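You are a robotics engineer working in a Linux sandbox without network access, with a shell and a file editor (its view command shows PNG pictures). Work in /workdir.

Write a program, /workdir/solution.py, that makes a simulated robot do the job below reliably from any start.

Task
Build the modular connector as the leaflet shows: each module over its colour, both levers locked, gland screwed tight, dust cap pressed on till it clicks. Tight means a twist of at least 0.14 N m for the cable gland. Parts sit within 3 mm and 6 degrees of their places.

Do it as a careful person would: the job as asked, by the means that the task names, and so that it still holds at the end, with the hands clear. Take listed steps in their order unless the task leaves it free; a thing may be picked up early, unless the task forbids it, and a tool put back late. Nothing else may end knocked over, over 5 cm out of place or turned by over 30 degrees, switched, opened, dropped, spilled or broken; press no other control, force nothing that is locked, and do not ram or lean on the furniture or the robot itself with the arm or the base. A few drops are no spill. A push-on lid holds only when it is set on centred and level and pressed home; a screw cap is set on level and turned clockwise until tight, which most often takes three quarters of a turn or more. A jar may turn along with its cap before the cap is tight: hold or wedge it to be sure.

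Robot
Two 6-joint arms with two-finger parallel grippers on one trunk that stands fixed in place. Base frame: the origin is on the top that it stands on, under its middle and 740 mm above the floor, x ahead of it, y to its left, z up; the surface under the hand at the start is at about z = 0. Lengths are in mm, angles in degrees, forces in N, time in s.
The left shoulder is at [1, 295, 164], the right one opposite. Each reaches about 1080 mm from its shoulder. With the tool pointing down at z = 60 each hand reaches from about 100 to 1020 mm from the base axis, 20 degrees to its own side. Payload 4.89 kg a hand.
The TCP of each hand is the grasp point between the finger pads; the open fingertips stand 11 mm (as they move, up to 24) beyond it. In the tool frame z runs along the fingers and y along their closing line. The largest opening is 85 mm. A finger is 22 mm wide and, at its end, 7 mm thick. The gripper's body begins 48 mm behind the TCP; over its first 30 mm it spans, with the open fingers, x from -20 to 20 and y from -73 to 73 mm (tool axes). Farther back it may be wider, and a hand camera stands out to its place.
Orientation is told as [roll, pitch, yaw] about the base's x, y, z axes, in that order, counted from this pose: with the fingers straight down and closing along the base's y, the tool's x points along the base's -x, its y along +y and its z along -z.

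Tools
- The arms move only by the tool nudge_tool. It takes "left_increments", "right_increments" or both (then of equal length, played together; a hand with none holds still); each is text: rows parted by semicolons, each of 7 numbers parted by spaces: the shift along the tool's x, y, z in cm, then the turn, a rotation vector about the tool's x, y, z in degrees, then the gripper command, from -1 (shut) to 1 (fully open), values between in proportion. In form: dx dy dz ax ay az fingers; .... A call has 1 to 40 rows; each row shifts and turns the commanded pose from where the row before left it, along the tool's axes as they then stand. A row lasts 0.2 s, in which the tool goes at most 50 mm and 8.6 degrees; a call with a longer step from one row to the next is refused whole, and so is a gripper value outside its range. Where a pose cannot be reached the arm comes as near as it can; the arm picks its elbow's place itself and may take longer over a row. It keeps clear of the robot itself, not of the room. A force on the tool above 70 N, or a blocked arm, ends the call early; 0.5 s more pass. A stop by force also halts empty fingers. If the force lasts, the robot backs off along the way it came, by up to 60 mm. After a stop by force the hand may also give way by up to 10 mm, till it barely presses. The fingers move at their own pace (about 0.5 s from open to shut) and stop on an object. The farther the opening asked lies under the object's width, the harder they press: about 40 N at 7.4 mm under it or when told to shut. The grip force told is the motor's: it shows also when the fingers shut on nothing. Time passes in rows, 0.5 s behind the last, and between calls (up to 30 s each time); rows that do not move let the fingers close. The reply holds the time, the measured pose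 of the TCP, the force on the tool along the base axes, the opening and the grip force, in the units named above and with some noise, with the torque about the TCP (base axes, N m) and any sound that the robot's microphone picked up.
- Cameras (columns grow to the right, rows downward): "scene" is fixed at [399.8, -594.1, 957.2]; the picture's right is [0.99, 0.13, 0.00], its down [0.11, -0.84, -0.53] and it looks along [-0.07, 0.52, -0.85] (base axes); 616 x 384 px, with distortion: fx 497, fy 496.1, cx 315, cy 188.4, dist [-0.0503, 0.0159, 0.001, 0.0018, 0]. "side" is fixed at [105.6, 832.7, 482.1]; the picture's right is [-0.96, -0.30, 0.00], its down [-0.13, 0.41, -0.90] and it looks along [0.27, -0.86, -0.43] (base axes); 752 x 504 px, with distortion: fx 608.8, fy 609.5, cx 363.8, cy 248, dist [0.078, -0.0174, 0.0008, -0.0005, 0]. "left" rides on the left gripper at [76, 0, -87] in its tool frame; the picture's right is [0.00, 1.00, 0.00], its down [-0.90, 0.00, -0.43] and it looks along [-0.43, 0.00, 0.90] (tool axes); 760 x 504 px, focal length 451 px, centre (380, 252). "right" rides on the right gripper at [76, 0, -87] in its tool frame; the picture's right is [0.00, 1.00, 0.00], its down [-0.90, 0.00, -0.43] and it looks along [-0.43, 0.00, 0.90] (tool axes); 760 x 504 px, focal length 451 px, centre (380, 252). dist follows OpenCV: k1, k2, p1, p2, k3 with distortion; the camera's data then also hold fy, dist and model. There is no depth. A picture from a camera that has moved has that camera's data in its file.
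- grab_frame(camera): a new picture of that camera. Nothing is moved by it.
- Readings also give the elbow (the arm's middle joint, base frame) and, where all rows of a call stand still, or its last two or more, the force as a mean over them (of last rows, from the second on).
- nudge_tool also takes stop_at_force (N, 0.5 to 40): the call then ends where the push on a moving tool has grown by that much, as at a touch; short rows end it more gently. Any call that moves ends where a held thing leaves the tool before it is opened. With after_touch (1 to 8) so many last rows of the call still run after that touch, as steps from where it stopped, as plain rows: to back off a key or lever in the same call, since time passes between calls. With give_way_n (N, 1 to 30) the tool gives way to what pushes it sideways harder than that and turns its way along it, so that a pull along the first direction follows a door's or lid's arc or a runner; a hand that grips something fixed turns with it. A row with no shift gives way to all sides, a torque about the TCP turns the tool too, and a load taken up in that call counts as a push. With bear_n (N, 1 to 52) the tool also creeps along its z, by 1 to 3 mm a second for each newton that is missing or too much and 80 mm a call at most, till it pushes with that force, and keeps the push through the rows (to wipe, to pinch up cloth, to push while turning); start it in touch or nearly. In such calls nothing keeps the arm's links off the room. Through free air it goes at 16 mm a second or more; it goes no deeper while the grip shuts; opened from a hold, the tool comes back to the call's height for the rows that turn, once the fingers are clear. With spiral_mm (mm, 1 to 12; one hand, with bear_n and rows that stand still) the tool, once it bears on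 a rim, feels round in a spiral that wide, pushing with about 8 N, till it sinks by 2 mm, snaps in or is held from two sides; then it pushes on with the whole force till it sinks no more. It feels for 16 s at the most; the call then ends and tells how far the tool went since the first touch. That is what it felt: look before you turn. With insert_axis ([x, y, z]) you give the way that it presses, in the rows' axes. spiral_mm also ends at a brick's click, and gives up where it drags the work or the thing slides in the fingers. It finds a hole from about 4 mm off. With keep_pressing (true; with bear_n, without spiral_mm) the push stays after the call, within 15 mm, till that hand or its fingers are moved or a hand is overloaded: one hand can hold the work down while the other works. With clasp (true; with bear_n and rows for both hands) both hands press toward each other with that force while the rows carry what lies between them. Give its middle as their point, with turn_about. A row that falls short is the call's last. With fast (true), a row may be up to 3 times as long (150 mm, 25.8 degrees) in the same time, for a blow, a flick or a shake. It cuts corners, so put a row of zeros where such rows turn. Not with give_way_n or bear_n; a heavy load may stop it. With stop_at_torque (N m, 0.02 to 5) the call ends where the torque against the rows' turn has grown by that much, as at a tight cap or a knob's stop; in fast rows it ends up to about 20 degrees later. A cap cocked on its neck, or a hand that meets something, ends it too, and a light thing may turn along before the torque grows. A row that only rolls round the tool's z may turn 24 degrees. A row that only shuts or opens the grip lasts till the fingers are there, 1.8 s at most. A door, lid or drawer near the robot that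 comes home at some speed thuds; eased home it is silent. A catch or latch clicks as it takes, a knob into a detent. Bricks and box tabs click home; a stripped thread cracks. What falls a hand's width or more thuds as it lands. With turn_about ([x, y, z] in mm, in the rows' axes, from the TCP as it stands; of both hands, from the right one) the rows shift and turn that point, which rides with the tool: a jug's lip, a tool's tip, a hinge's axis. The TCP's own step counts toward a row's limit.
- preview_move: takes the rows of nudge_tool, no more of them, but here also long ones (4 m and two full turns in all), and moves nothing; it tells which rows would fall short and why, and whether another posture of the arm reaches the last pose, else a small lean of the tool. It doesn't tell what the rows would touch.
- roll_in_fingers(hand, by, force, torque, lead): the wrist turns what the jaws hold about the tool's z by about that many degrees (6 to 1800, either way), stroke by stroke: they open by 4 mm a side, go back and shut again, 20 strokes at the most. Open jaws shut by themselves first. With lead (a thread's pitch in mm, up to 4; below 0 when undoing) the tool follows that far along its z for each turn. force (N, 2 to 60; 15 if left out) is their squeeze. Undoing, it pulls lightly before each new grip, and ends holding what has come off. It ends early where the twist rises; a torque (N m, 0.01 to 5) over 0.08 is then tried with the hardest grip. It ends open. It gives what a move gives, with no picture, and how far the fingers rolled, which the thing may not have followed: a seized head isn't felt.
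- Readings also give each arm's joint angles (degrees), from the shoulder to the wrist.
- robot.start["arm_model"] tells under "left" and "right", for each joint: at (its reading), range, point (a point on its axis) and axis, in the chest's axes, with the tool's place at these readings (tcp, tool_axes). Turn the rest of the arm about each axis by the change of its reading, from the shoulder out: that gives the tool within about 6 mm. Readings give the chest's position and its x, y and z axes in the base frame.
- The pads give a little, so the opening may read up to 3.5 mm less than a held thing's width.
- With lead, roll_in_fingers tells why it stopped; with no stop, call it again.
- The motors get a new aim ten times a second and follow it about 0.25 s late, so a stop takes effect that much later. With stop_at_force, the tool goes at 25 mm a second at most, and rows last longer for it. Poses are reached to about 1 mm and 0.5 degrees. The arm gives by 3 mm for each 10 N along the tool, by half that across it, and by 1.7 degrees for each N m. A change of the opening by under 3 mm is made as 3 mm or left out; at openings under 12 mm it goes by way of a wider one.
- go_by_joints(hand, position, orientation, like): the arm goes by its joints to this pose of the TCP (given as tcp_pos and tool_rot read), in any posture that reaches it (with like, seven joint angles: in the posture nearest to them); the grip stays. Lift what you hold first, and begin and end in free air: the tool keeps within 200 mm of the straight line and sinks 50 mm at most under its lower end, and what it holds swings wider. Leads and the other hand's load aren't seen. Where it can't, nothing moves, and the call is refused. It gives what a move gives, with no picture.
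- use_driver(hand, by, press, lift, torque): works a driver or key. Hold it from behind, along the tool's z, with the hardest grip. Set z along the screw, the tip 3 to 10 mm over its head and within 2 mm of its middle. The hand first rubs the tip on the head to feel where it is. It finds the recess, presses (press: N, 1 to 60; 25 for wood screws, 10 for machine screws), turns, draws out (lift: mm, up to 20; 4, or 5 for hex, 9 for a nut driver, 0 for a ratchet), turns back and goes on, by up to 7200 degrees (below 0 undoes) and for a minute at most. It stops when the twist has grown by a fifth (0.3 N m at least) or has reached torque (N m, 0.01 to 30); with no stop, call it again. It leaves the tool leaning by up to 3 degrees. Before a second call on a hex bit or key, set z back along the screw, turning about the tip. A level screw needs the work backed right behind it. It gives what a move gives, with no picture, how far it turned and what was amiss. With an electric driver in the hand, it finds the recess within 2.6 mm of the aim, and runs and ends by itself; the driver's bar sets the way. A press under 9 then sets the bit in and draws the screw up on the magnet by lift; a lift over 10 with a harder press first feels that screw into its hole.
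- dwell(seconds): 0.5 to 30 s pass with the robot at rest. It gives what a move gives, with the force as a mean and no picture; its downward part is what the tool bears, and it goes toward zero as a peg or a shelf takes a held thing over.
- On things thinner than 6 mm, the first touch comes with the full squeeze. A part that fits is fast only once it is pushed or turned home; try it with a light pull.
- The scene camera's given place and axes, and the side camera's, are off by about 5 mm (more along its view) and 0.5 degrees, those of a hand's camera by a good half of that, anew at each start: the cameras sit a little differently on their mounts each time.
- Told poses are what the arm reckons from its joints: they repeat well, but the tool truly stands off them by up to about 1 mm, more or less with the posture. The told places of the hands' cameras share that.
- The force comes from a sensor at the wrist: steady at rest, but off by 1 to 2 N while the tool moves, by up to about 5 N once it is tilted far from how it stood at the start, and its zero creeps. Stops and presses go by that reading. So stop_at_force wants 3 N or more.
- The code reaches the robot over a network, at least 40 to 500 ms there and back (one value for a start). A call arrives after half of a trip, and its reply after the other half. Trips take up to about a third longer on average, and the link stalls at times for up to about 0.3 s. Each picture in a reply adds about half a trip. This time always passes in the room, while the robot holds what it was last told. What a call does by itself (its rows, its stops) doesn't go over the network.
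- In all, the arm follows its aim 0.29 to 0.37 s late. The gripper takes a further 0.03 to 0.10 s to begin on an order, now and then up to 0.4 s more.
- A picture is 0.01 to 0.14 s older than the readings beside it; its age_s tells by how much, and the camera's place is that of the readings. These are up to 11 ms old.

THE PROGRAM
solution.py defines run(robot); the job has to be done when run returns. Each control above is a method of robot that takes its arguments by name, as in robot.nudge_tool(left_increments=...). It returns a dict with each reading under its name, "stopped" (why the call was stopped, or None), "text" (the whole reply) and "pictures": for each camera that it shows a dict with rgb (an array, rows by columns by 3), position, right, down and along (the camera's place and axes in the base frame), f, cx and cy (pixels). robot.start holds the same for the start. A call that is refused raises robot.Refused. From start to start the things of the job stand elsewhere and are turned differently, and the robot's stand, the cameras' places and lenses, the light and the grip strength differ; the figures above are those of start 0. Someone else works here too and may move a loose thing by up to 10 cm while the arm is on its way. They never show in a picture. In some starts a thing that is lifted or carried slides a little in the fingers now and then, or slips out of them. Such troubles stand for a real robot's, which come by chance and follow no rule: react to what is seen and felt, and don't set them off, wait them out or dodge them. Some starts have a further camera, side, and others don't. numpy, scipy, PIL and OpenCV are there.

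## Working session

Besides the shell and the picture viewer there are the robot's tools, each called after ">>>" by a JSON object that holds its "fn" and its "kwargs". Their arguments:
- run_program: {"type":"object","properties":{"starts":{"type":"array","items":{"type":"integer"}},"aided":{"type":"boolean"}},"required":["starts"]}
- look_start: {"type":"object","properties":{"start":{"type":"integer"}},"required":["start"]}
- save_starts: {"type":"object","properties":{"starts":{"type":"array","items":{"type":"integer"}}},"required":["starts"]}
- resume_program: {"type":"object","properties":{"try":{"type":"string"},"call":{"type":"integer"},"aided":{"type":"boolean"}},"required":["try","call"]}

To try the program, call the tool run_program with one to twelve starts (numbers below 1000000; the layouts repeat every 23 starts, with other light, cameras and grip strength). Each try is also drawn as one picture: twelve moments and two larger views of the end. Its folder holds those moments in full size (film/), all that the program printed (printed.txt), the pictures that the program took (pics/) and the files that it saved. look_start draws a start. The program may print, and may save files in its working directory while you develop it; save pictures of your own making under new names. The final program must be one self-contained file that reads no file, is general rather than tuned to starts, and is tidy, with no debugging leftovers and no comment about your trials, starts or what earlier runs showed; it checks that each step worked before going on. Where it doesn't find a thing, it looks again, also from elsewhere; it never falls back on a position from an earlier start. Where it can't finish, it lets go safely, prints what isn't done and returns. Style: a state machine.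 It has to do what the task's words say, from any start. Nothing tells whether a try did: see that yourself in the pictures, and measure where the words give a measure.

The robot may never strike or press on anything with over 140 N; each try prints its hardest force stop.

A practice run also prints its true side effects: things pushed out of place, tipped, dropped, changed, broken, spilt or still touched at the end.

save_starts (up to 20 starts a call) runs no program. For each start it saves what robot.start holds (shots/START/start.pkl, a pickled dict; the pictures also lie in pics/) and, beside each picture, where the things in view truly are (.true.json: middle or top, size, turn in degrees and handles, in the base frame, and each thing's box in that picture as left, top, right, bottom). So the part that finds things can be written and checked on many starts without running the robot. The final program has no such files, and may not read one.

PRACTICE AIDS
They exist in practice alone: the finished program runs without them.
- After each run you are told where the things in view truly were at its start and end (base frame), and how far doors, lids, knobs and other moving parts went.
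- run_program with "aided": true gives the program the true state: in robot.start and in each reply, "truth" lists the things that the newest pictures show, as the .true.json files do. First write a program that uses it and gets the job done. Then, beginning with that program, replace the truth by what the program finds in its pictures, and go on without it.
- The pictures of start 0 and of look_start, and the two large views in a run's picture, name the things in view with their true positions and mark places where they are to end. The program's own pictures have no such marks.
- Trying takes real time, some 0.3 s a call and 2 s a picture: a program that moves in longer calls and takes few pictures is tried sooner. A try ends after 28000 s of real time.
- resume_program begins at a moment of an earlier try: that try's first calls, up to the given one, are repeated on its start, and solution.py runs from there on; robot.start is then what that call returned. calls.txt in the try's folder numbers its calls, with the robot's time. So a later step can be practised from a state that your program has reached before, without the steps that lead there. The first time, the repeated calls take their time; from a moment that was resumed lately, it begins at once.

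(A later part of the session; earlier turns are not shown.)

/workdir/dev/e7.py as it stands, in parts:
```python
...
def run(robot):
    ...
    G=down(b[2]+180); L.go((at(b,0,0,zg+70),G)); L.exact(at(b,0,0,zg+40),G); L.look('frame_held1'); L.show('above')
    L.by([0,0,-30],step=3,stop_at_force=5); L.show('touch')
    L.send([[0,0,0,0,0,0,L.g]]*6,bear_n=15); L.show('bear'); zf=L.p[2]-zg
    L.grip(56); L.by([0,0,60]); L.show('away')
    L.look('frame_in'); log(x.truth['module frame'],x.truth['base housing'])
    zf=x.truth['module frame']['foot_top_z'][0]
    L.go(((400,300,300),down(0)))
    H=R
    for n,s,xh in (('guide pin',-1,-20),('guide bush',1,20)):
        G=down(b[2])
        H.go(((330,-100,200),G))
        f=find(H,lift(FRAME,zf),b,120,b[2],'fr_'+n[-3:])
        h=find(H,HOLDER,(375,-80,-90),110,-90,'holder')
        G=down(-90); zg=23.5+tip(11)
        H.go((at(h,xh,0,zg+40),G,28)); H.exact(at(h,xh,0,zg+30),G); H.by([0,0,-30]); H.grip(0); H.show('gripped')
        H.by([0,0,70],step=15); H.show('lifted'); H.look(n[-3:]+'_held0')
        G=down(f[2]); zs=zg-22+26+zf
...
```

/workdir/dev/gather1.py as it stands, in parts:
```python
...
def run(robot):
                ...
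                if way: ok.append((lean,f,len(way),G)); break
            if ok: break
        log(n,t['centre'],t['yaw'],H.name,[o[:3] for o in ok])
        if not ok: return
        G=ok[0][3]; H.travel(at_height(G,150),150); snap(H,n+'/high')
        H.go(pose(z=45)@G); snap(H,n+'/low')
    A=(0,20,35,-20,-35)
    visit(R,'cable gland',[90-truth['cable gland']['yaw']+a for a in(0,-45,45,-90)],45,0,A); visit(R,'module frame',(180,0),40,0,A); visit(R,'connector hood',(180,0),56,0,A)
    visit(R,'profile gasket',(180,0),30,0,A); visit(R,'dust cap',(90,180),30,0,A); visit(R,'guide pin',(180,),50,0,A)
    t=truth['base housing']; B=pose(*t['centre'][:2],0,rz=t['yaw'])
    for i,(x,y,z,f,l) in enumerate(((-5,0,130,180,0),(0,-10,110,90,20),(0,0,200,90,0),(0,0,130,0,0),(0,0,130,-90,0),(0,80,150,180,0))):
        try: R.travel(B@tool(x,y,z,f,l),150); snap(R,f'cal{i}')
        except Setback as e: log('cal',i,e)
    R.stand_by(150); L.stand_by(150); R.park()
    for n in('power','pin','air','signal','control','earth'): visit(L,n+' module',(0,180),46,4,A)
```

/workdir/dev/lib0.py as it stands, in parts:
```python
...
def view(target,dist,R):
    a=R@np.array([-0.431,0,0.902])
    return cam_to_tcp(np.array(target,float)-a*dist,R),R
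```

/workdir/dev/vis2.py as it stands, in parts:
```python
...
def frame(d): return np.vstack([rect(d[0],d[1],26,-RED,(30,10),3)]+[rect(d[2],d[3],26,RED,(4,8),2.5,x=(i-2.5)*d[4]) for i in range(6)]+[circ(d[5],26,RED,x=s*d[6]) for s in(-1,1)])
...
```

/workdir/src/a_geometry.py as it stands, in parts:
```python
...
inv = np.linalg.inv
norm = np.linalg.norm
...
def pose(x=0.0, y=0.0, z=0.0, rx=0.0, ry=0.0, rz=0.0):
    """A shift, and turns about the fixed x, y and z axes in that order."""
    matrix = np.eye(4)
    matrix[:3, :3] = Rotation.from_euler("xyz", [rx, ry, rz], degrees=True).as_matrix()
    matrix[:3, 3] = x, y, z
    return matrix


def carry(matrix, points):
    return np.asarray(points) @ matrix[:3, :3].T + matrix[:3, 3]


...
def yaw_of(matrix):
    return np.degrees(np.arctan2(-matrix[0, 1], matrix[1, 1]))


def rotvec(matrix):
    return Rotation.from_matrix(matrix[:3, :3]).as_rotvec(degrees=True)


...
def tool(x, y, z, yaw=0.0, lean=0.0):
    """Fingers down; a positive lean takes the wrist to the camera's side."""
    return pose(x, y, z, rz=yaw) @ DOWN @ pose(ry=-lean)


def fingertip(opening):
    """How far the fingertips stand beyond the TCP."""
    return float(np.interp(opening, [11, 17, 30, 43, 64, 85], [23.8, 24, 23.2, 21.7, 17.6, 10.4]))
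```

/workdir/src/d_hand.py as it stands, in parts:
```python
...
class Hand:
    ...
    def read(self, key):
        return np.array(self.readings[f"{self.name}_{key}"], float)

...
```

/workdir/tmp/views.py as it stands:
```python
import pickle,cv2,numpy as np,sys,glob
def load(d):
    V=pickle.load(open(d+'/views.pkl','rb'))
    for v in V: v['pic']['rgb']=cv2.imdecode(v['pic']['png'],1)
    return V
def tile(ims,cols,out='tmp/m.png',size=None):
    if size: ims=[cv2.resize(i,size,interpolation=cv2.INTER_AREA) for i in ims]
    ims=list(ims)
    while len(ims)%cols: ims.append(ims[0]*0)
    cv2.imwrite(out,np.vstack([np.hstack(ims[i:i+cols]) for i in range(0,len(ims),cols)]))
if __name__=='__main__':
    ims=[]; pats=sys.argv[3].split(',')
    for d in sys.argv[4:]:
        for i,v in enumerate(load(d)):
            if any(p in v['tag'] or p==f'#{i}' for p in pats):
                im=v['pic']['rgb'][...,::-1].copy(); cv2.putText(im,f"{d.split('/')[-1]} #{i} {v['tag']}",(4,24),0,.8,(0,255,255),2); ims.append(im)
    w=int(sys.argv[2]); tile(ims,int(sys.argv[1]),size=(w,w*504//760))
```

View /workdir/tmp/m.png

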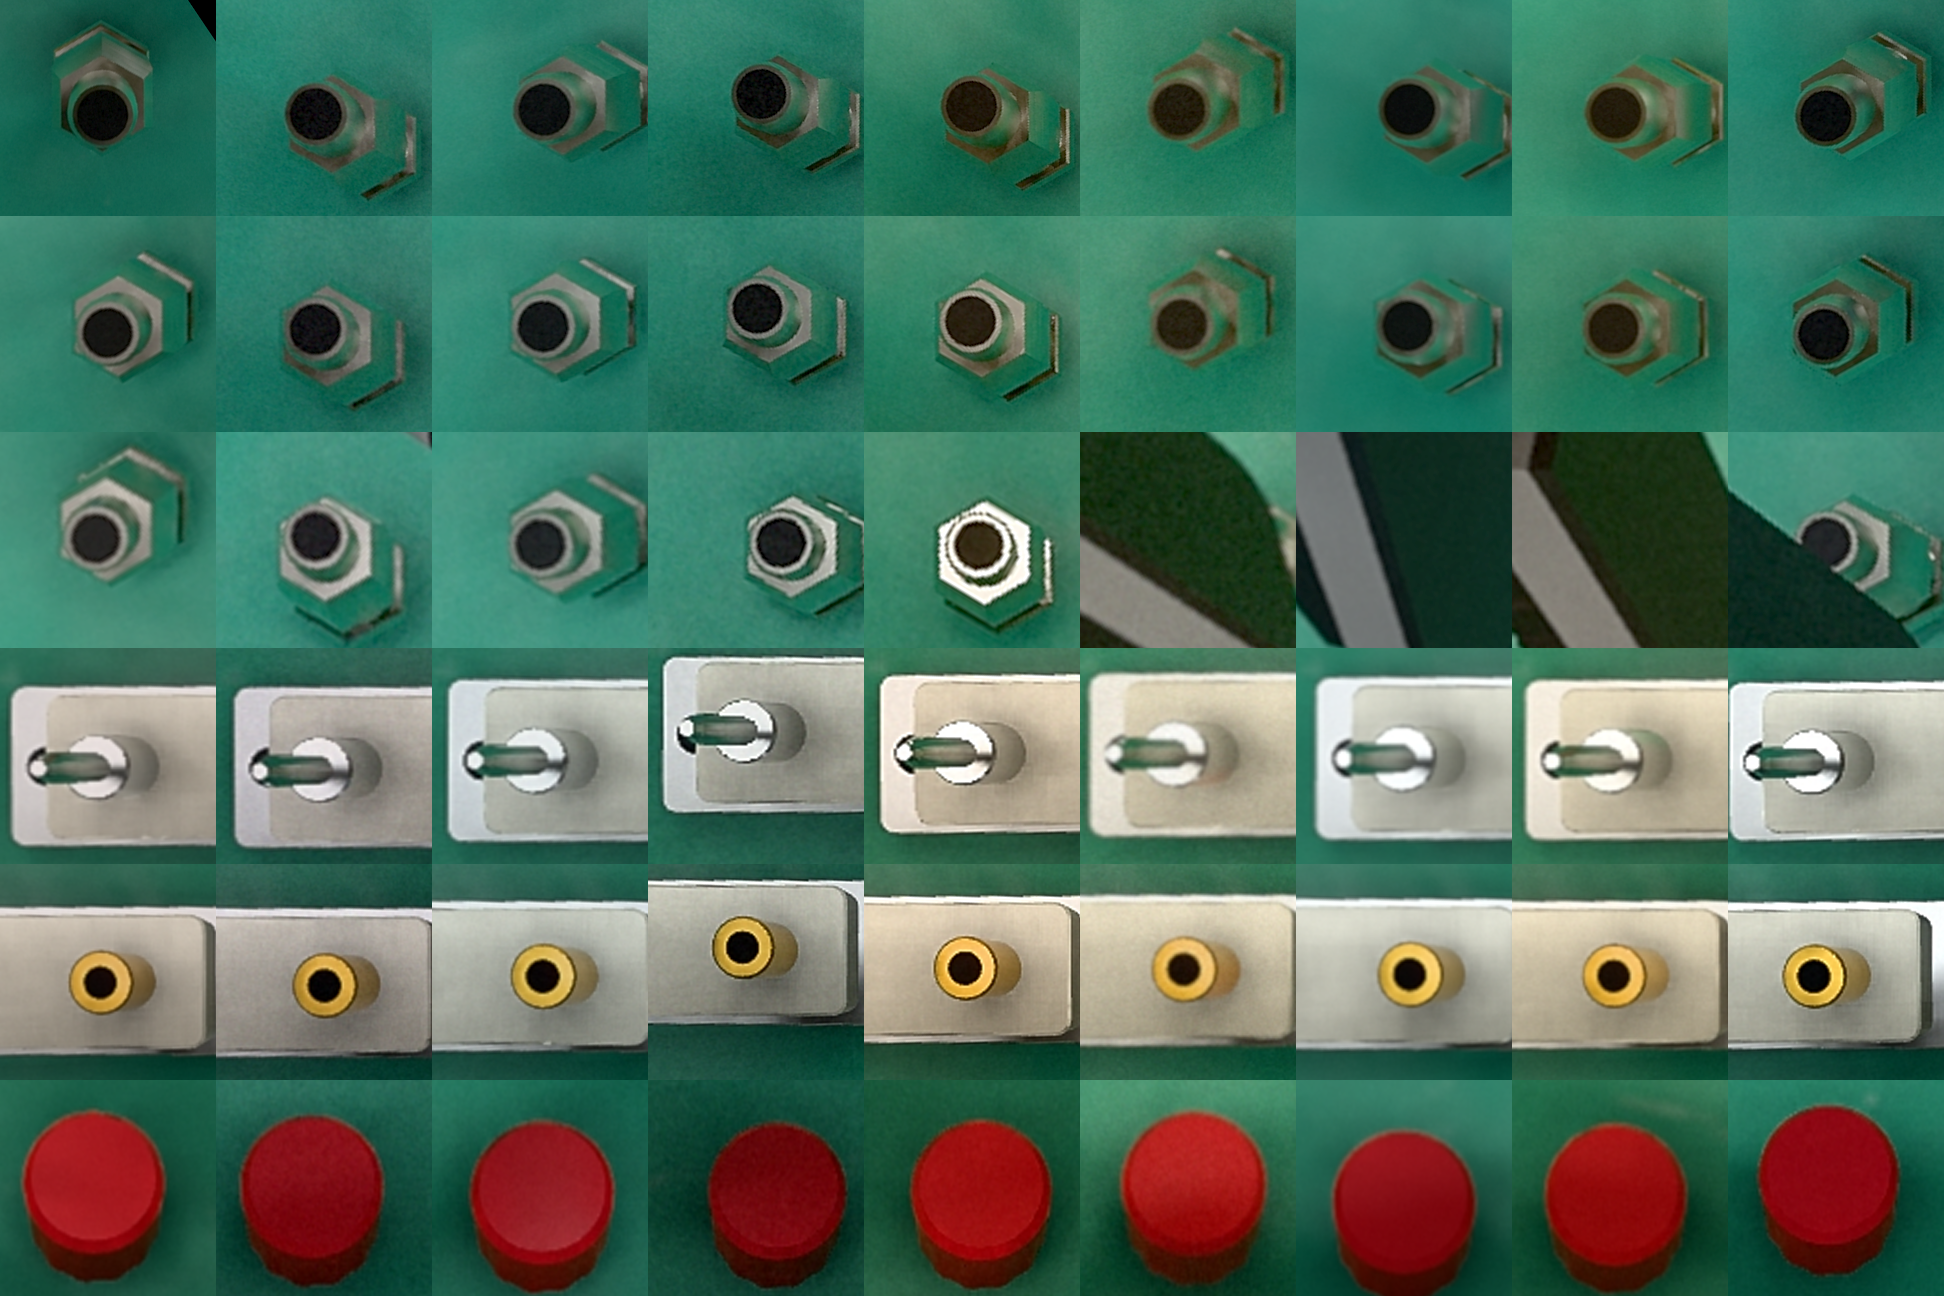

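```bash
cd /workdir && cat > src/b_vision.py <<'E'


def box(length, width, bottom, top, x=0.0, y=0.0):
    """A box, as the matrix that maps the cube from -1 to 1 onto it."""
    return pose(x, y, (bottom + top) / 2) @ np.diag([length / 2, width / 2, (top - bottom) / 2, 1])


def gripper_boxes(opening):
    """Pads, links and body in the tool's frame."""
    tip, pad = fingertip(opening), opening / 2
    boxes = [box(44, 150, -90, -46)]
    for side in (-1, 1):
        boxes += [box(23, 8, tip - 39, tip + 0.5, y=side * (pad + 4)),
                  box(23, 15, tip - 39, tip - 19, y=side * (pad + 7.5)),
                  box(39, 32, -50, tip - 35, y=side * (pad + 18))]
    return np.array(boxes)


def hidden(points, boxes):
    """Which points lie behind one of the boxes, as seen from the origin."""
    into = inv(boxes)
    eye = into[:, None, :3, 3]
    ray = points @ into[:, :3, :3].transpose(0, 2, 1) + 1e-9
    near, far = (-1 - eye) / ray, (1 - eye) / ray
    enter, leave = np.minimum(near, far).max(2), np.maximum(near, far).min(2)
    return ((enter < leave) & (leave > 0) & (enter < 1 - 2 / norm(points, axis=1))).any(0)


# ---------------------------------------------------------------- seeing

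CAMERA = pose(76, 0, -87, -25.52, 0, 90)
CUBE = np.array(list(product((-1, 1), repeat=3)), float)
NOTHING = np.zeros((0, 4, 4))

# How the colour changes outward across an edge.
ANY = np.zeros(3)
REDDER = np.array([1.0, 0, 0])
GREENER = np.array([0, 1.0, 0])
BRIGHTER = np.ones(3) / 3 ** 0.5
TO_MAT = np.array([-1.0, 1.0, 0]) / 2 ** 0.5

# An edge is a row: point, outward direction, colour change, the side it is seen from (0: any) and its group.
POINT, OUTWARD, CHANGE, SIDE, GROUP = slice(0, 3), slice(3, 6), slice(6, 9), 9, 10


def outline(length, width, z, change, x=0.0, corner=3.0, spacing=4.0, side=0):
    rows = []
    for sign in (-1, 1):
        for along in np.linspace(corner - length / 2, length / 2 - corner, round(length / spacing)):
            rows.append([x + along, sign * width / 2, z, 0, sign, 0, *change, side, 0])
        for across in np.linspace(corner - width / 2, width / 2 - corner, round(width / spacing)):
            rows.append([x + sign * length / 2, across, z, sign, 0, 0, *change, side, 0])
    return np.array(rows)


def circle(diameter, z, change, x=0.0, y=0.0, count=16, side=0):
    angles = np.arange(count) * 2 * np.pi / count
    return np.array([[x + diameter / 2 * c, y + diameter / 2 * s, z, c, s, 0, *change, side, 0]
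                     for c, s in zip(np.cos(angles), np.sin(angles))])


def moved(edges, matrix):
    edges = edges.copy()
    edges[:, POINT], edges[:, OUTWARD] = carry(matrix, edges[:, POINT]), edges[:, OUTWARD] @ matrix[:3, :3].T
    return edges


def grouped(*groups):
    """The edges of one group may all lie a little farther in or out, as blur and glare make them."""
    return np.vstack([np.c_[np.vstack(group)[:, :GROUP], np.full(len(np.vstack(group)), number)]
                      for number, group in enumerate(groups)])


@dataclass(eq=False)
class Shape:
    """What a thing looks like from above."""
    edges: np.ndarray
    solids: np.ndarray
    face: np.ndarray = None
    colour: tuple = None
    period: float = 180


@dataclass
class Sighting:
    """A fitted pose, the share of edges in view, the share of those that were found, and the doubt in mm."""
    pose: np.ndarray
    seen: float
    found: float
    doubt: float


class View:
    """A picture from a hand's camera."""

    def __init__(self, picture, hand, blockers=NOTHING):
        self.image = picture["rgb"].astype(np.float32)
        self.focal, self.centre = picture["f"], np.array([picture["cx"], picture["cy"]]) - 0.5
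        self.hand, self.tool = hand, hand.pose
        self.blockers = inv(hand.mount) @ np.concatenate([gripper_boxes(hand.width)[1:], blockers])

    @property
    def camera(self):
        return self.tool @ self.hand.mount

    def pixels(self, points):
        return points[..., :2] / np.maximum(points[..., 2:], 1) * self.focal + self.centre

    def within(self, pixels, margin=3):
        return ((pixels > margin) & (pixels < np.array(self.image.shape[1::-1]) - 1 - margin)).all(-1)

    def sample(self, pixels, image=None):
        return cv2.remap(self.image if image is None else image, pixels.astype(np.float32), None,
                         cv2.INTER_CUBIC, borderMode=cv2.BORDER_REPLICATE)

    def shows(self, points, solids=NOTHING):
        return self.within(self.pixels(points)) & ~hidden(points, np.concatenate([self.blockers, solids]))

    def colours(self, points):
        """The colours at those of the points that are in view."""
        points = carry(inv(self.camera), points)
        return self.sample(self.pixels(points)[None])[0][self.shows(points)]

    def match(self, shape, placing, reach):
        """Looks across each edge in view for the nearest clear change of colour."""
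        edges = moved(shape.edges, placing)
        facing = -(edges[:, POINT] * edges[:, OUTWARD]).sum(1)
        expected = facing * edges[:, SIDE] >= 0
        shown = expected & self.shows(edges[:, POINT], placing @ shape.solids)
        if not shown.any():
            return None
        points, outward, change = (edges[shown][:, columns] for columns in (POINT, OUTWARD, CHANGE))
        pixels = self.pixels(points)
        along = self.pixels(points + np.cross(outward, placing[:3, 2])) - pixels
        along /= norm(along, axis=1)[:, None]
        across = along[:, ::-1] * [1, -1]
        scale = ((self.pixels(points + outward) - pixels) * across).sum(1)
        across *= np.sign(scale)[:, None]

        steps = np.arange(-reach - 2, reach + 2.1, 0.5)
        lines = pixels[:, None] + steps[:, None] * across[:, None]
        profile = np.mean([self.sample(lines + aside * along[:, None]) for aside in (-1, 0, 1)], axis=0)
        slope = 2 * gaussian_filter1d(profile, 1.2, axis=1, order=1)
        slope = np.where(change.any(1)[:, None], (slope * change[:, None]).sum(2), norm(slope, axis=2))
        before, middle, after = slope[:, :-2], slope[:, 1:-1], slope[:, 2:]
        peaks = (middle >= before) & (middle > after) & (middle > 2.5) & (abs(steps[1:-1]) <= reach)
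        merit = np.sqrt(middle * peaks + 0.0) * np.exp(-0.8 * (steps[1:-1] / reach) ** 2)
        best = np.arange(len(merit)), merit.argmax(1)
        bend = np.minimum(before[best] - 2 * middle[best] + after[best], -1e-6)
        offset = steps[1:-1][best[1]] + 0.25 * (before[best] - after[best]) / bend
        found = peaks[best]
        return dict(edges=shape.edges[shown][found], pixels=(pixels + offset[:, None] * across)[found],
                    across=across[found], scale=abs(scale)[found], shown=shown.sum(), expected=expected.sum())


def fit(views, shape, placing, slack, reaches=(6, 4, 2.5, 2)):
    """The numbers for which the shape, put before each camera by placing(numbers, view), meets the edges seen.

    Slack is how far each number may plausibly lie from zero. Also returns how good the fit is.
    """
    count, groups = len(slack), int(shape.edges[:, GROUP].max()) + 1
    prior = np.diag(np.r_[slack, np.full(groups, 0.3)] ** -2.0)
    numbers = np.zeros(count)
    for reach in reaches:
        matches = [(view, view.match(shape, placing(numbers, view), reach)) for view in views]
        matches = [(view, match) for view, match in matches if match and len(match["edges"])]
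        if not matches:
            return numbers, 0.0, 0.0, np.inf

        def misses(trial):
            return np.concatenate([((view.pixels(carry(placing(trial, view), match["edges"][:, POINT]))
                                     - match["pixels"]) * match["across"]).sum(1) for view, match in matches])

        miss = misses(numbers)
        swell = np.vstack([np.eye(groups)[match["edges"][:, GROUP].astype(int)] * match["scale"][:, None]
                           for _, match in matches])
        slopes = np.c_[np.transpose([misses(numbers + 0.01 * unit) - miss for unit in np.eye(count)]) * 100, swell]
        step, start = np.zeros(count + groups), np.r_[numbers, np.zeros(groups)]
        for tolerance in np.linspace(reach, reach / 4, 8):
            weights = 1 / (1 + ((miss + slopes @ step) / tolerance) ** 2)
            normal = slopes.T * weights @ slopes + prior
            step = -np.linalg.solve(normal, slopes.T * weights @ miss + prior @ start)
        numbers = numbers + step[:count]
    shown, expected = (sum(match[key] for _, match in matches) for key in ("shown", "expected"))
    found = np.sum(abs(miss + slopes @ step) < 1) / shown
    return numbers, shown / expected, found, float(np.sqrt(np.diag(inv(normal))[:2].max()))


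def sight(views, shape, guess, reaches=(6, 4, 2.5, 2)):
    """Fits a thing that stands level near the guess."""
    def placed(numbers):
        return guess @ pose(*numbers[:2], rz=numbers[2])

    numbers, *quality = fit(views, shape, lambda numbers, view: inv(view.camera) @ placed(numbers), [10, 10, 10], reaches)
    return Sighting(placed(numbers), *quality)


def calibrate(hand, views, shape, guess):
    """Corrects the camera's place on the hand from several views of one thing."""
    mount = hand.mount

    def placing(numbers, view):
        return inv(view.tool @ mount @ pose(*numbers[3:])) @ guess @ pose(*numbers[:2], rz=numbers[2])

    numbers, *quality = fit(views, shape, placing, [10, 10, 10, 3, 3, 3, 0.4, 0.4, 0.4], (14, 10, 6, 4, 2.5, 2))
    hand.mount = mount @ pose(*numbers[3:])
    return Sighting(guess @ pose(*numbers[:2], rz=numbers[2]), *quality)
E
cat > src/c_parts.py <<'E'


# ---------------------------------------------------------------- the parts

PITCH = 17.4
SLOTS = [(number - 2.5) * PITCH for number in range(6)]
GUIDE = 59.3


def spots(xs, ys, z):
    return np.array(list(product(xs, ys, [z])), float)


def module_shape(columns, rows, bore, colour):
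    """A module with its grid of contacts."""
    xs = (np.arange(columns) - (columns - 1) / 2) * 14.4 / columns
    ys = (np.arange(rows) - (rows - 1) / 2) * 35.2 / rows
    contacts = [circle(bore, 35.5, BRIGHTER, x, y, max(4, 24 // (columns * rows) // 2 * 2)) for x, y in product(xs, ys)]
    face = [spot for spot in spots(np.linspace(-6.5, 6.5, 5), np.linspace(-17, 17, 13), 35)
            if min(np.hypot(spot[0] - x, spot[1] - y) for x, y in product(xs, ys)) > bore * 0.8 + 1]
    return Shape(grouped([outline(16.3, 38.1, 34.8, ANY, corner=2, spacing=2.5)], contacts),
                 np.array([box(16, 38, 0, 34.5)]), np.array(face), colour)


MODULES = {
    "black": module_shape(1, 2, 6.4, (25, 25, 27)),
    "orange": module_shape(1, 3, 4.7, (190, 100, 15)),
    "blue": module_shape(1, 2, 5.0, (15, 85, 170)),
    "white": module_shape(3, 6, 2.2, (180, 180, 175)),
    "yellow": module_shape(2, 4, 3.3, (180, 155, 10)),
    "green": module_shape(1, 1, 7.6, (15, 130, 40)),
}

BASE = Shape(grouped([outline(140.7, 49.95, 34, -REDDER, corner=6)], [outline(132.3, 41.7, 34, REDDER, corner=4)]),
             np.array([box(140, 49, 0, 33.5)]), spots(np.linspace(-60, 60, 13), (-23, 23), 34), (120, 120, 125))

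FRAME = Shape(grouped([outline(129.9, 38.8, 26, -REDDER)],
                      [outline(16.14, 35.68, 26, REDDER, x, corner=2.5, spacing=5) for x in SLOTS],
                      [circle(8.34, 26, REDDER, x) for x in (-GUIDE, GUIDE)]),
              np.array([box(129, 38, 0, 25.5)]), spots((-62, -56, 56, 62), (-15, -9, 9, 15), 26), (150, 150, 155))

HOLDER = Shape(grouped([outline(70.1, 26.1, 22.3, ANY, corner=4)], [outline(103.7, 31.6, 3, -REDDER, corner=4)]),
               np.array([box(69, 25, 0, 22)]), spots((-31, -8, 0, 8, 31), (-9, 0, 9), 22.3), (190, 185, 175))

BUSH = Shape(grouped([circle(5.5, 37, REDDER, count=20)], [circle(10.3, 37, ANY, count=20)]),
             np.array([box(10, 10, 0, 36.5)]), circle(8, 37, ANY)[:, POINT], (200, 165, 70), period=0)

GASKET = Shape(grouped([outline(141.2, 50.1, 4.9, GREENER, corner=5, side=-1), outline(141.2, 50.1, 0.2, GREENER, corner=5, side=1)],
                       [outline(133.7, 42.5, 4.9, -GREENER, side=1), outline(133.7, 42.5, 0.2, -GREENER, side=-1)]),
               NOTHING, spots(np.linspace(-60, 60, 13), (-23, 23), 4), (22, 22, 24))

HOOD = Shape(grouped([outline(141.3, 50.25, 53.5, -REDDER, corner=6)], [outline(134.7, 41.15, 57.7, ANY, corner=4, spacing=8)],
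                     [circle(25.5, 57.7, REDDER, count=24)]),
             np.array([box(140, 49, 0, 53)]), spots((-60, -45, -30, 30, 45, 60), (-14, 0, 14), 57.7), (120, 120, 125))

HEXAGON = [moved(np.array([[14.1, along, 35, 1, 0, 0, *TO_MAT, 0, 0] for along in (-6, -2, 2, 6)]), pose(rz=turn))
           for turn in range(0, 360, 60)]
GLAND = Shape(grouped([circle(12.7, 46.7, BRIGHTER, count=32)], HEXAGON),
              np.array([box(24, 24, 0, 34.5), box(15, 15, 34, 46)]), spots((-3, 0, 3), (-3, 0, 3), 46.7), (25, 25, 25), period=60)

CAP = Shape(grouped([circle(23.8, 13.3, -REDDER, count=40, side=-1), circle(23.8, 0, -REDDER, count=40, side=1)]),
            np.array([box(16, 16, 0, 14)]), spots((-6, 0, 6), (-6, 0, 6), 14.5), (180, 25, 30), period=0)
E
cat > tmp/off.py <<'E'
import sys,glob,time; sys.path.insert(0,'/workdir/tmp')
from views import load,tile
for f in sorted(glob.glob('/workdir/src/[abc]_*.py')): exec(open(f).read())
np.set_printoptions(precision=2,suppress=True,linewidth=190)
DIRS=sorted(glob.glob('/workdir/runs/023_start*'))
class H: pass
def views(d):
    hands={n:H() for n in('left','right')}; out=[]
    for h in hands.values(): h.mount=CAMERA.copy()
    for v in load(d):
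        h=hands[v['hand']]; h.pose=v['tool']; h.width=v['width']; w=View(v['pic'],h); w.tag=v['tag']; w.truth={t['name']:t for t in v['truth']}; out.append(w)
    return out,hands
SH={'base housing':BASE,'module frame':FRAME,'profile gasket':GASKET,'connector hood':HOOD,'cable gland':GLAND,'dust cap':CAP,'guide bush':BUSH,
    **{n+' module':MODULES[c] for n,c in zip('power pin air signal control earth'.split(),MODULES)}}
def tp(t): return pose(*t['centre'][:2],t['foot_top_z'][0],rz=t['yaw'])
def xyr(P): return np.array([P[0,3],P[1,3],yaw_of(P)])
def p6(P): return np.r_[P[:3,3],rotvec(P)]
def draw(v,shape,P,im=None,k=1,crop=None):
    im=cv2.resize(v.image[...,::-1].clip(0,255).astype(np.uint8),None,fx=k,fy=k,interpolation=cv2.INTER_CUBIC) if im is None else im
    pl=inv(v.camera)@P; e=moved(shape.edges,pl); ok=(-(e[:,POINT]*e[:,OUTWARD]).sum(1)*e[:,SIDE]>=0)&v.shows(e[:,POINT],pl@shape.solids)
    for p in v.pixels(e[ok,POINT]): cv2.circle(im,tuple(np.round(((p+.5)*k-.5)*16).astype(int)),16,(255,0,255),-1,cv2.LINE_AA,4)
    if crop:
        c=((v.pixels(e[:,POINT]).mean(0)+.5)*k); im=cv2.getRectSubPix(im,crop,tuple(map(float,np.round(c)+.5)))
    return im
E
cat > tmp/t1.py <<'E'
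exec(open('/workdir/tmp/off.py').read())
res={}
for d in DIRS:
    V,hands=views(d); cal=[v for v in V if v.tag.startswith('cal')]; t=time.time()
    B=tp(cal[0].truth['base housing']); s=calibrate(hands['right'],cal,BASE,B)
    print(d[-2:],len(cal),p6(inv(CAMERA)@hands['right'].mount),xyr(inv(B)@s.pose),np.array([s.seen,s.found,s.doubt]),round(time.time()-t,2),np.array([xyr(inv(s.pose)@sight([v],BASE,s.pose).pose) for v in cal]).std(0))
    for i,v in enumerate(V):
        if v.tag.endswith('/high'):
            n=v.tag[:-5].replace('guide pin','guide bush'); T=tp(V[i+1].truth[n]); a=sight([v],SH[n],T,(12,8,6,4,2.5,2)); b=sight([V[i+1]],SH[n],a.pose)
            res.setdefault(n,[]).append([*xyr(inv(T)@b.pose),*xyr(inv(b.pose)@a.pose),a.found,b.found,b.seen,b.doubt])
for n,r in res.items(): r=np.array(r); print(n[:8].ljust(9),r.mean(0),r.std(0)[:6],r.min(0)[6:9])
E
python3 tmp/t1.py
```

```text
24 6 [-1.89  0.82 -3.26  0.32 -0.19  0.29] [-0.55  0.29  0.2 ] [0.99 0.84 0.05] 0.12 [0.25 0.16 0.05]
27 6 [-2.45  0.36 -0.88  0.04  0.03  0.15] [ 0.4   0.23 -0.45] [0.99 0.86 0.04] 0.11 [0.07 0.11 0.05]
29 6 [-0.75  1.58  0.21  0.23  0.14  0.06] [ 0.42 -0.4   0.4 ] [0.99 0.85 0.04] 0.1 [0.19 0.09 0.07]
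30 6 [ 4.31  0.05 -7.41  0.15 -0.05 -0.1 ] [-0.59 -0.34 -0.08] [0.99 0.89 0.04] 0.12 [0.05 0.15 0.04]
32 6 [ 0.59  0.27 -3.98  0.14  0.1   0.24] [ 0.39 -0.63 -0.11] [0.99 0.87 0.04] 0.11 [0.19 0.17 0.06]
37 6 [ 1.04  0.07  0.63  0.26 -0.06  0.15] [ 0.18 -0.28 -0.3 ] [0.99 0.82 0.04] 0.12 [0.05 0.12 0.02]
40 6 [-0.19  1.96  0.66  0.2   0.01 -0.21] [ 0.39 -0.66 -0.16] [0.99 0.83 0.04] 0.12 [0.12 0.08 0.04]
41 6 [ 0.86  1.89 -3.07  0.53 -0.24  0.21] [-0.29 -0.98 -0.22] [0.99 0.87 0.04] 0.11 [0.15 0.09 0.07]
43 6 [-1.15 -1.75 -5.2   0.05 -0.02  0.56] [-0.86  0.25 -0.42] [0.99 0.88 0.04] 0.1 [0.11 0.12 0.07]
44 6 [-0.76 -0.42  6.34  0.09  0.21  0.28] [-0.72  0.85  0.18] [0.99 0.84 0.04] 0.12 [0.15 0.14 0.03]
cable gl  [-0.97  0.08 -0.66  0.34 -0.23  1.37  0.55  0.63  0.96  0.1 ] [0.57 0.66 5.34 0.37 0.38 3.71] [0.   0.36 0.91]
module f  [-0.64  0.15 -0.05  0.36 -0.12  0.02  0.99  0.91  1.    0.04] [0.48 0.39 0.23 0.24 0.22 0.05] [0.97 0.89 1.  ]
connecto  [-0.67  0.22  0.05  0.26 -0.02 -0.03  0.94  0.85  1.    0.07] [0.49 0.47 0.31 0.24 0.11 0.04] [0.86 0.81 1.  ]
profile   [-0.74 -0.04 -0.03  0.3  -0.02  0.03  1.    1.    1.    0.06] [0.63 0.34 0.27 0.31 0.25 0.05] [1.   0.98 1.  ]
dust cap  [-0.03  0.82 -0.   -0.14  0.05  0.    0.79  0.94  1.    0.11] [0.48 0.56 0.   0.21 0.34 0.  ] [0.62 0.82 1.  ]
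guide bu  [-0.72  0.    0.    0.33 -0.04  0.    0.99  0.99  1.    0.09] [0.28 0.48 0.   0.17 0.16 0.  ] [0.93 0.97 1.  ]
power mo  [-0.82 -0.85  0.17 -0.   -0.21 -0.19  0.95  0.91  1.    0.1 ] [2.22 0.79 0.36 0.63 0.25 0.38] [0.84 0.72 1.  ]
pin modu  [-0.93 -0.66  0.02 -0.   -0.21 -0.03  0.94  0.89  1.    0.1 ] [2.11 0.89 0.28 0.66 0.31 0.25] [0.87 0.82 1.  ]
air modu  [-0.79 -0.71  0.18 -0.1  -0.24 -0.05  0.94  0.88  1.    0.1 ] [2.21 0.67 0.46 0.61 0.29 0.34] [0.87 0.74 1.  ]
signal m  [ 0.05 -0.83 -0.05 -0.   -0.21  0.08  0.88  0.79  1.    0.08] [1.95 0.9  0.23 0.76 0.19 0.14] [0.72 0.67 1.  ]
control   [-0.86 -0.78  0.09 -0.15 -0.15 -0.07  0.92  0.88  1.    0.1 ] [1.98 0.92 0.23 0.73 0.26 0.17] [0.86 0.75 1.  ]
earth mo  [-0.9  -0.67  0.18 -0.18 -0.11  0.04  0.97  0.96  1.    0.09] [1.86 1.01 0.39 0.68 0.21 0.41] [0.9  0.87 1.  ]
```

```bash
cd /workdir && cat > tmp/gba.py <<'E'
exec(open('/workdir/tmp/off.py').read())
SH2={**SH,'holder':HOLDER}
keys=[(n,g) for n,s in SH2.items() for g in range(int(s.edges[:,GROUP].max())+1)]; NS=3*len(keys)
HS=np.eye(NS)/2.**2; bS=np.zeros(NS); keep=[]
for d in DIRS+sorted(glob.glob('/workdir/runs/022_start*')):
    V,hands=views(d); cal=[v for v in V if v.tag.startswith('cal')]
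    calibrate(hands['right'],cal,BASE,tp(cal[0].truth['base housing']))
    things={}; obs=[]
    for i,v in enumerate(V):
        if 'guide pin' in v.truth and 'guide bush' in v.truth: v.truth['holder']=dict(centre=[375,-80,0],yaw=-90,foot_top_z=[0,0])
        for n,t in v.truth.items():
            if n not in SH2: continue
            s=sight([v],SH2[n],tp(t),(10,6,4,2.5,2))
            if s.seen<.6 or s.found<.6 or norm((s.pose-tp(t))[:2,3])>6: continue
            k=(n,tuple(t['centre'])); things.setdefault(k,(len(things),tp(t)))
            obs.append((i,k,v.match(SH2[n],inv(v.camera)@s.pose,2)))
    nl=12+3*len(things)+6*len(V); Js=[]; rs=[]
    for i,k,m in obs:
        v=V[i]; j,T=things[k]; e=m['edges']; hi=0 if v.hand is hands['right'] else 6
        def f(p):
            X=e[:,POINT]+[0,0,p[15]]+e[:,OUTWARD]*[p[16],p[17],0]
            return ((v.pixels(carry(inv(v.tool@pose(*p[9:15])@v.hand.mount@pose(*p[:6]))@T@pose(p[6],p[7],rz=p[8]),X))-m['pixels'])*m['across']).sum(1)
        r=f(np.zeros(18)); D=np.transpose([f(u*.01)-r for u in np.eye(18)])*100; J=np.zeros((len(r),nl+NS))
        J[:,hi:hi+6]=D[:,:6]; J[:,12+3*j:15+3*j]=D[:,6:9]; o=12+3*len(things)+6*i; J[:,o:o+6]=D[:,9:15]
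        for g in set(e[:,GROUP].astype(int)): o=nl+3*keys.index((k[0],g)); J[e[:,GROUP]==g,o:o+3]=D[e[:,GROUP]==g,15:]
        Js.append(J.astype(np.float32)); rs.append(r)
    import scipy.sparse as sp
    sig=np.r_[[4,4,5,.4,.4,.4]*2,np.concatenate([[.6,.6,.4 if SH2[k[0]].period==180 else 5] for k in things]),[.25,.25,.25,.04,.04,.04]*len(V)]
    keep.append(dict(J=sp.vstack([sp.csr_matrix(j) for j in Js]).astype(float),r=np.concatenate(rs),sig=sig,nl=nl,x=np.zeros(nl),d=d,things=things,nv=len(V)))
xs=np.zeros(NS)
for it,tol in enumerate((20,5,2,1,.7,.5,.5)):
    A=HS.copy(); b=np.zeros(NS)
    for K in keep:
        J,nl=K['J'],K['nl']; w=1/(1+((K['r']+J@np.r_[K['x'],xs])/tol)**2)
        N=(J.T@sp.diags(w)@J).toarray(); g=J.T@(w*K['r']); Ll=inv(N[:nl,:nl]+np.diag(K['sig']**-2.)); K['s']=(Ll,N[:nl,nl:],g[:nl])
        A+=N[nl:,nl:]-N[nl:,:nl]@Ll@N[:nl,nl:]; b+=g[nl:]-N[nl:,:nl]@Ll@g[:nl]
    xs=-np.linalg.solve(A,b)
    for K in keep: Ll,C,g=K['s']; K['x']=-Ll@(g+C@xs)
sd=np.sqrt(np.diag(inv(A)))
for i,k in enumerate(keys): print(k,'dz,sx,sy',xs[3*i:3*i+3],sd[3*i])
for K in keep:
    nt=len(K['things']); x=K['x']; print(K['d'][-2:],'mountR',x[:6],'mountL',x[6:12],'things',x[12:12+3*nt].reshape(-1,3)[:,:2].mean(0),'views',x[12+3*nt:].reshape(-1,6).std(0),np.median(abs(K['r']+K['J']@np.r_[x,xs])).round(2))
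E
time python3 tmp/gba.py
```

```text
('base housing', 0) dz,sx,sy [-0.2   0.15  0.03] 0.10436135370426501
('base housing', 1) dz,sx,sy [-1.09  0.38  0.19] 0.10452022456126395
('module frame', 0) dz,sx,sy [-0.06  0.07  0.08] 0.11562832055977525
('module frame', 1) dz,sx,sy [-0.04 -0.11 -0.12] 0.11241323986052985
('module frame', 2) dz,sx,sy [-0.03 -0.14 -0.15] 0.11830042928046657
('profile gasket', 0) dz,sx,sy [ 0.69 -0.21 -0.11] 0.10550925519311512
('profile gasket', 1) dz,sx,sy [ 0.75 -0.12 -0.04] 0.10570027624141048
('connector hood', 0) dz,sx,sy [ 0.5   0.04 -0.01] 0.12124100009370414
('connector hood', 1) dz,sx,sy [ 0.79 -1.23 -0.04] 0.12619910664906314
('connector hood', 2) dz,sx,sy [-0.15  0.04  0.02] 0.1260488200421212
('cable gland', 0) dz,sx,sy [0.41 0.11 0.09] 0.13226029440706435
('cable gland', 1) dz,sx,sy [ 0.   -0.51 -0.43] 0.16474941692255216
('dust cap', 0) dz,sx,sy [0.28 0.31 0.29] 0.10592899991444903
('guide bush', 0) dz,sx,sy [ 0.25 -0.04 -0.04] 0.10686757107626862
('guide bush', 1) dz,sx,sy [ 0.26 -0.03 -0.16] 0.10740920455657417
('power module', 0) dz,sx,sy [-0.12 -0.13 -0.14] 0.10739971726388761
('power module', 1) dz,sx,sy [-0.24 -0.25 -0.27] 0.10855056149775583
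('pin module', 0) dz,sx,sy [-0.05  0.05  0.08] 0.10651640334568663
('pin module', 1) dz,sx,sy [-0.07 -0.14  0.05] 0.10853941037274509
('air module', 0) dz,sx,sy [-0.15 -0.06 -0.08] 0.11139667804058938
('air module', 1) dz,sx,sy [-0.18 -0.15 -0.18] 0.11259764989486021
('signal module', 0) dz,sx,sy [-0.37  0.04  0.06] 0.11085621249962044
('signal module', 1) dz,sx,sy [-0.51 -0.13 -0.11] 0.11031828861601288
('control module', 0) dz,sx,sy [-0.12  0.04  0.05] 0.10847302750150699
('control module', 1) dz,sx,sy [-0.29 -0.01  0.  ] 0.10931740774835018
('earth module', 0) dz,sx,sy [-0.23 -0.09 -0.13] 0.10797769825051157
('earth module', 1) dz,sx,sy [-0.17 -0.27 -0.26] 0.10853663344680128
('holder', 0) dz,sx,sy [0.33 0.03 0.04] 0.10543954558074647
('holder', 1) dz,sx,sy [1.72 0.11 0.1 ] 0.10612636418797324
24 mountR [ 0.15 -0.72  0.1  -0.09 -0.03 -0.16] mountL [ 3.75  3.84  4.75  0.49 -0.57  0.02] things [-0.25  0.41] views [0.18 0.24 0.25 0.03 0.02 0.01] 0.2
27 mountR [ 0.04 -0.57 -0.23 -0.07  0.03 -0.13] mountL [ 2.65  2.11  3.17 -0.2  -0.33 -0.4 ] things [0.36 0.26] views [0.32 0.16 0.25 0.03 0.03 0.02] 0.22
29 mountR [ 0.65 -0.88  0.44 -0.14 -0.15 -0.07] mountL [-0.52  0.2   3.58  0.11  0.27  0.09] things [ 0.11 -0.24] views [0.17 0.18 0.15 0.02 0.02 0.02] 0.2
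30 mountR [ 0.21 -0.47 -0.08 -0.07 -0.07 -0.05] mountL [-0.6  -0.36  3.05 -0.16 -0.04  0.15] things [-0.18  0.02] views [0.11 0.09 0.1  0.01 0.01 0.01] 0.17
32 mountR [-0.05 -0.82 -0.09 -0.16  0.    0.  ] mountL [ 1.17 -2.61 -4.67 -0.12 -0.04  0.16] things [ 0.07 -0.06] views [0.13 0.15 0.12 0.02 0.01 0.02] 0.19
37 mountR [-0.11 -0.59  0.18 -0.1   0.03 -0.07] mountL [ 0.66 -0.39 -5.24  0.17  0.1   0.31] things [-0.08 -0.13] views [0.13 0.11 0.12 0.01 0.01 0.02] 0.23
40 mountR [ 0.59 -1.13  0.09 -0.23 -0.17  0.08] mountL [ 0.67  1.94 -1.37 -0.06  0.2   0.07] things [-0.07 -0.14] views [0.18 0.12 0.11 0.01 0.01 0.02] 0.22
41 mountR [-0.83 -1.57  0.16 -0.35  0.21 -0.16] mountL [-1.29  1.35  6.42 -0.11  0.18  0.32] things [-0.37 -0.44] views [0.39 0.14 0.19 0.02 0.02 0.01] 0.21
43 mountR [ 0.39 -0.11  0.06  0.06 -0.1  -0.13] mountL [ 0.51 -1.54 -5.57  0.36  0.08 -0.  ] things [-0.45  0.24] views [0.15 0.13 0.14 0.02 0.02 0.02] 0.17
44 mountR [ 0.39  0.01  0.32  0.05 -0.07 -0.18] mountL [ 1.43  1.47 -1.96 -0.25  0.34  0.11] things [-0.46  0.36] views [0.19 0.18 0.18 0.02 0.02 0.02] 0.19
t0 mountR [ 0.05 -0.85 -0.27 -0.21 -0.02 -0.05] mountL [-0.06 -1.75  1.87  0.22 -0.25  0.13] things [ 0.45 -0.09] views [0.17 0.15 0.15 0.02 0.02 0.02] 0.17
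16 mountR [-0.19 -0.65  0.36 -0.07  0.02  0.32] mountL [-0.56  1.58  4.71 -0.05 -0.09  0.28] things [ 0.08 -0.19] views [0.17 0.17 0.19 0.02 0.01 0.02] 0.18
t3 mountR [-0.13 -0.21 -0.1   0.03  0.01  0.07] mountL [ 1.85 -3.35 -1.08  0.06 -0.04 -0.09] things [ 0.28 -0.04] views [0.16 0.21 0.16 0.02 0.01 0.02] 0.17
real	0m30.560s
user	0m30.780s
sys	0m0.679s
```

```bash
cd /workdir && cat > tmp/t2.py <<'E'
exec(open('/workdir/tmp/off.py').read())
ims=[]
for d in DIRS[0:4]:
    V,hands=views(d); cal=[v for v in V if v.tag.startswith('cal')]
    s=calibrate(hands['right'],cal,BASE,tp(cal[0].truth['base housing']))
    for v in (cal[0],cal[4]):
        xs,ys=np.meshgrid(np.arange(-110,110,.225),-np.arange(-36,36,.225))
        im=v.sample(v.pixels(carry(inv(v.camera)@s.pose,np.stack([xs,ys,xs*0+34],-1))))
        ims.append(((im[...,::-1].clip(0,255)/255)**.8*255).astype(np.uint8))
tile(ims,2)
E
python3 tmp/t2.py
```

```text
(no output)
```

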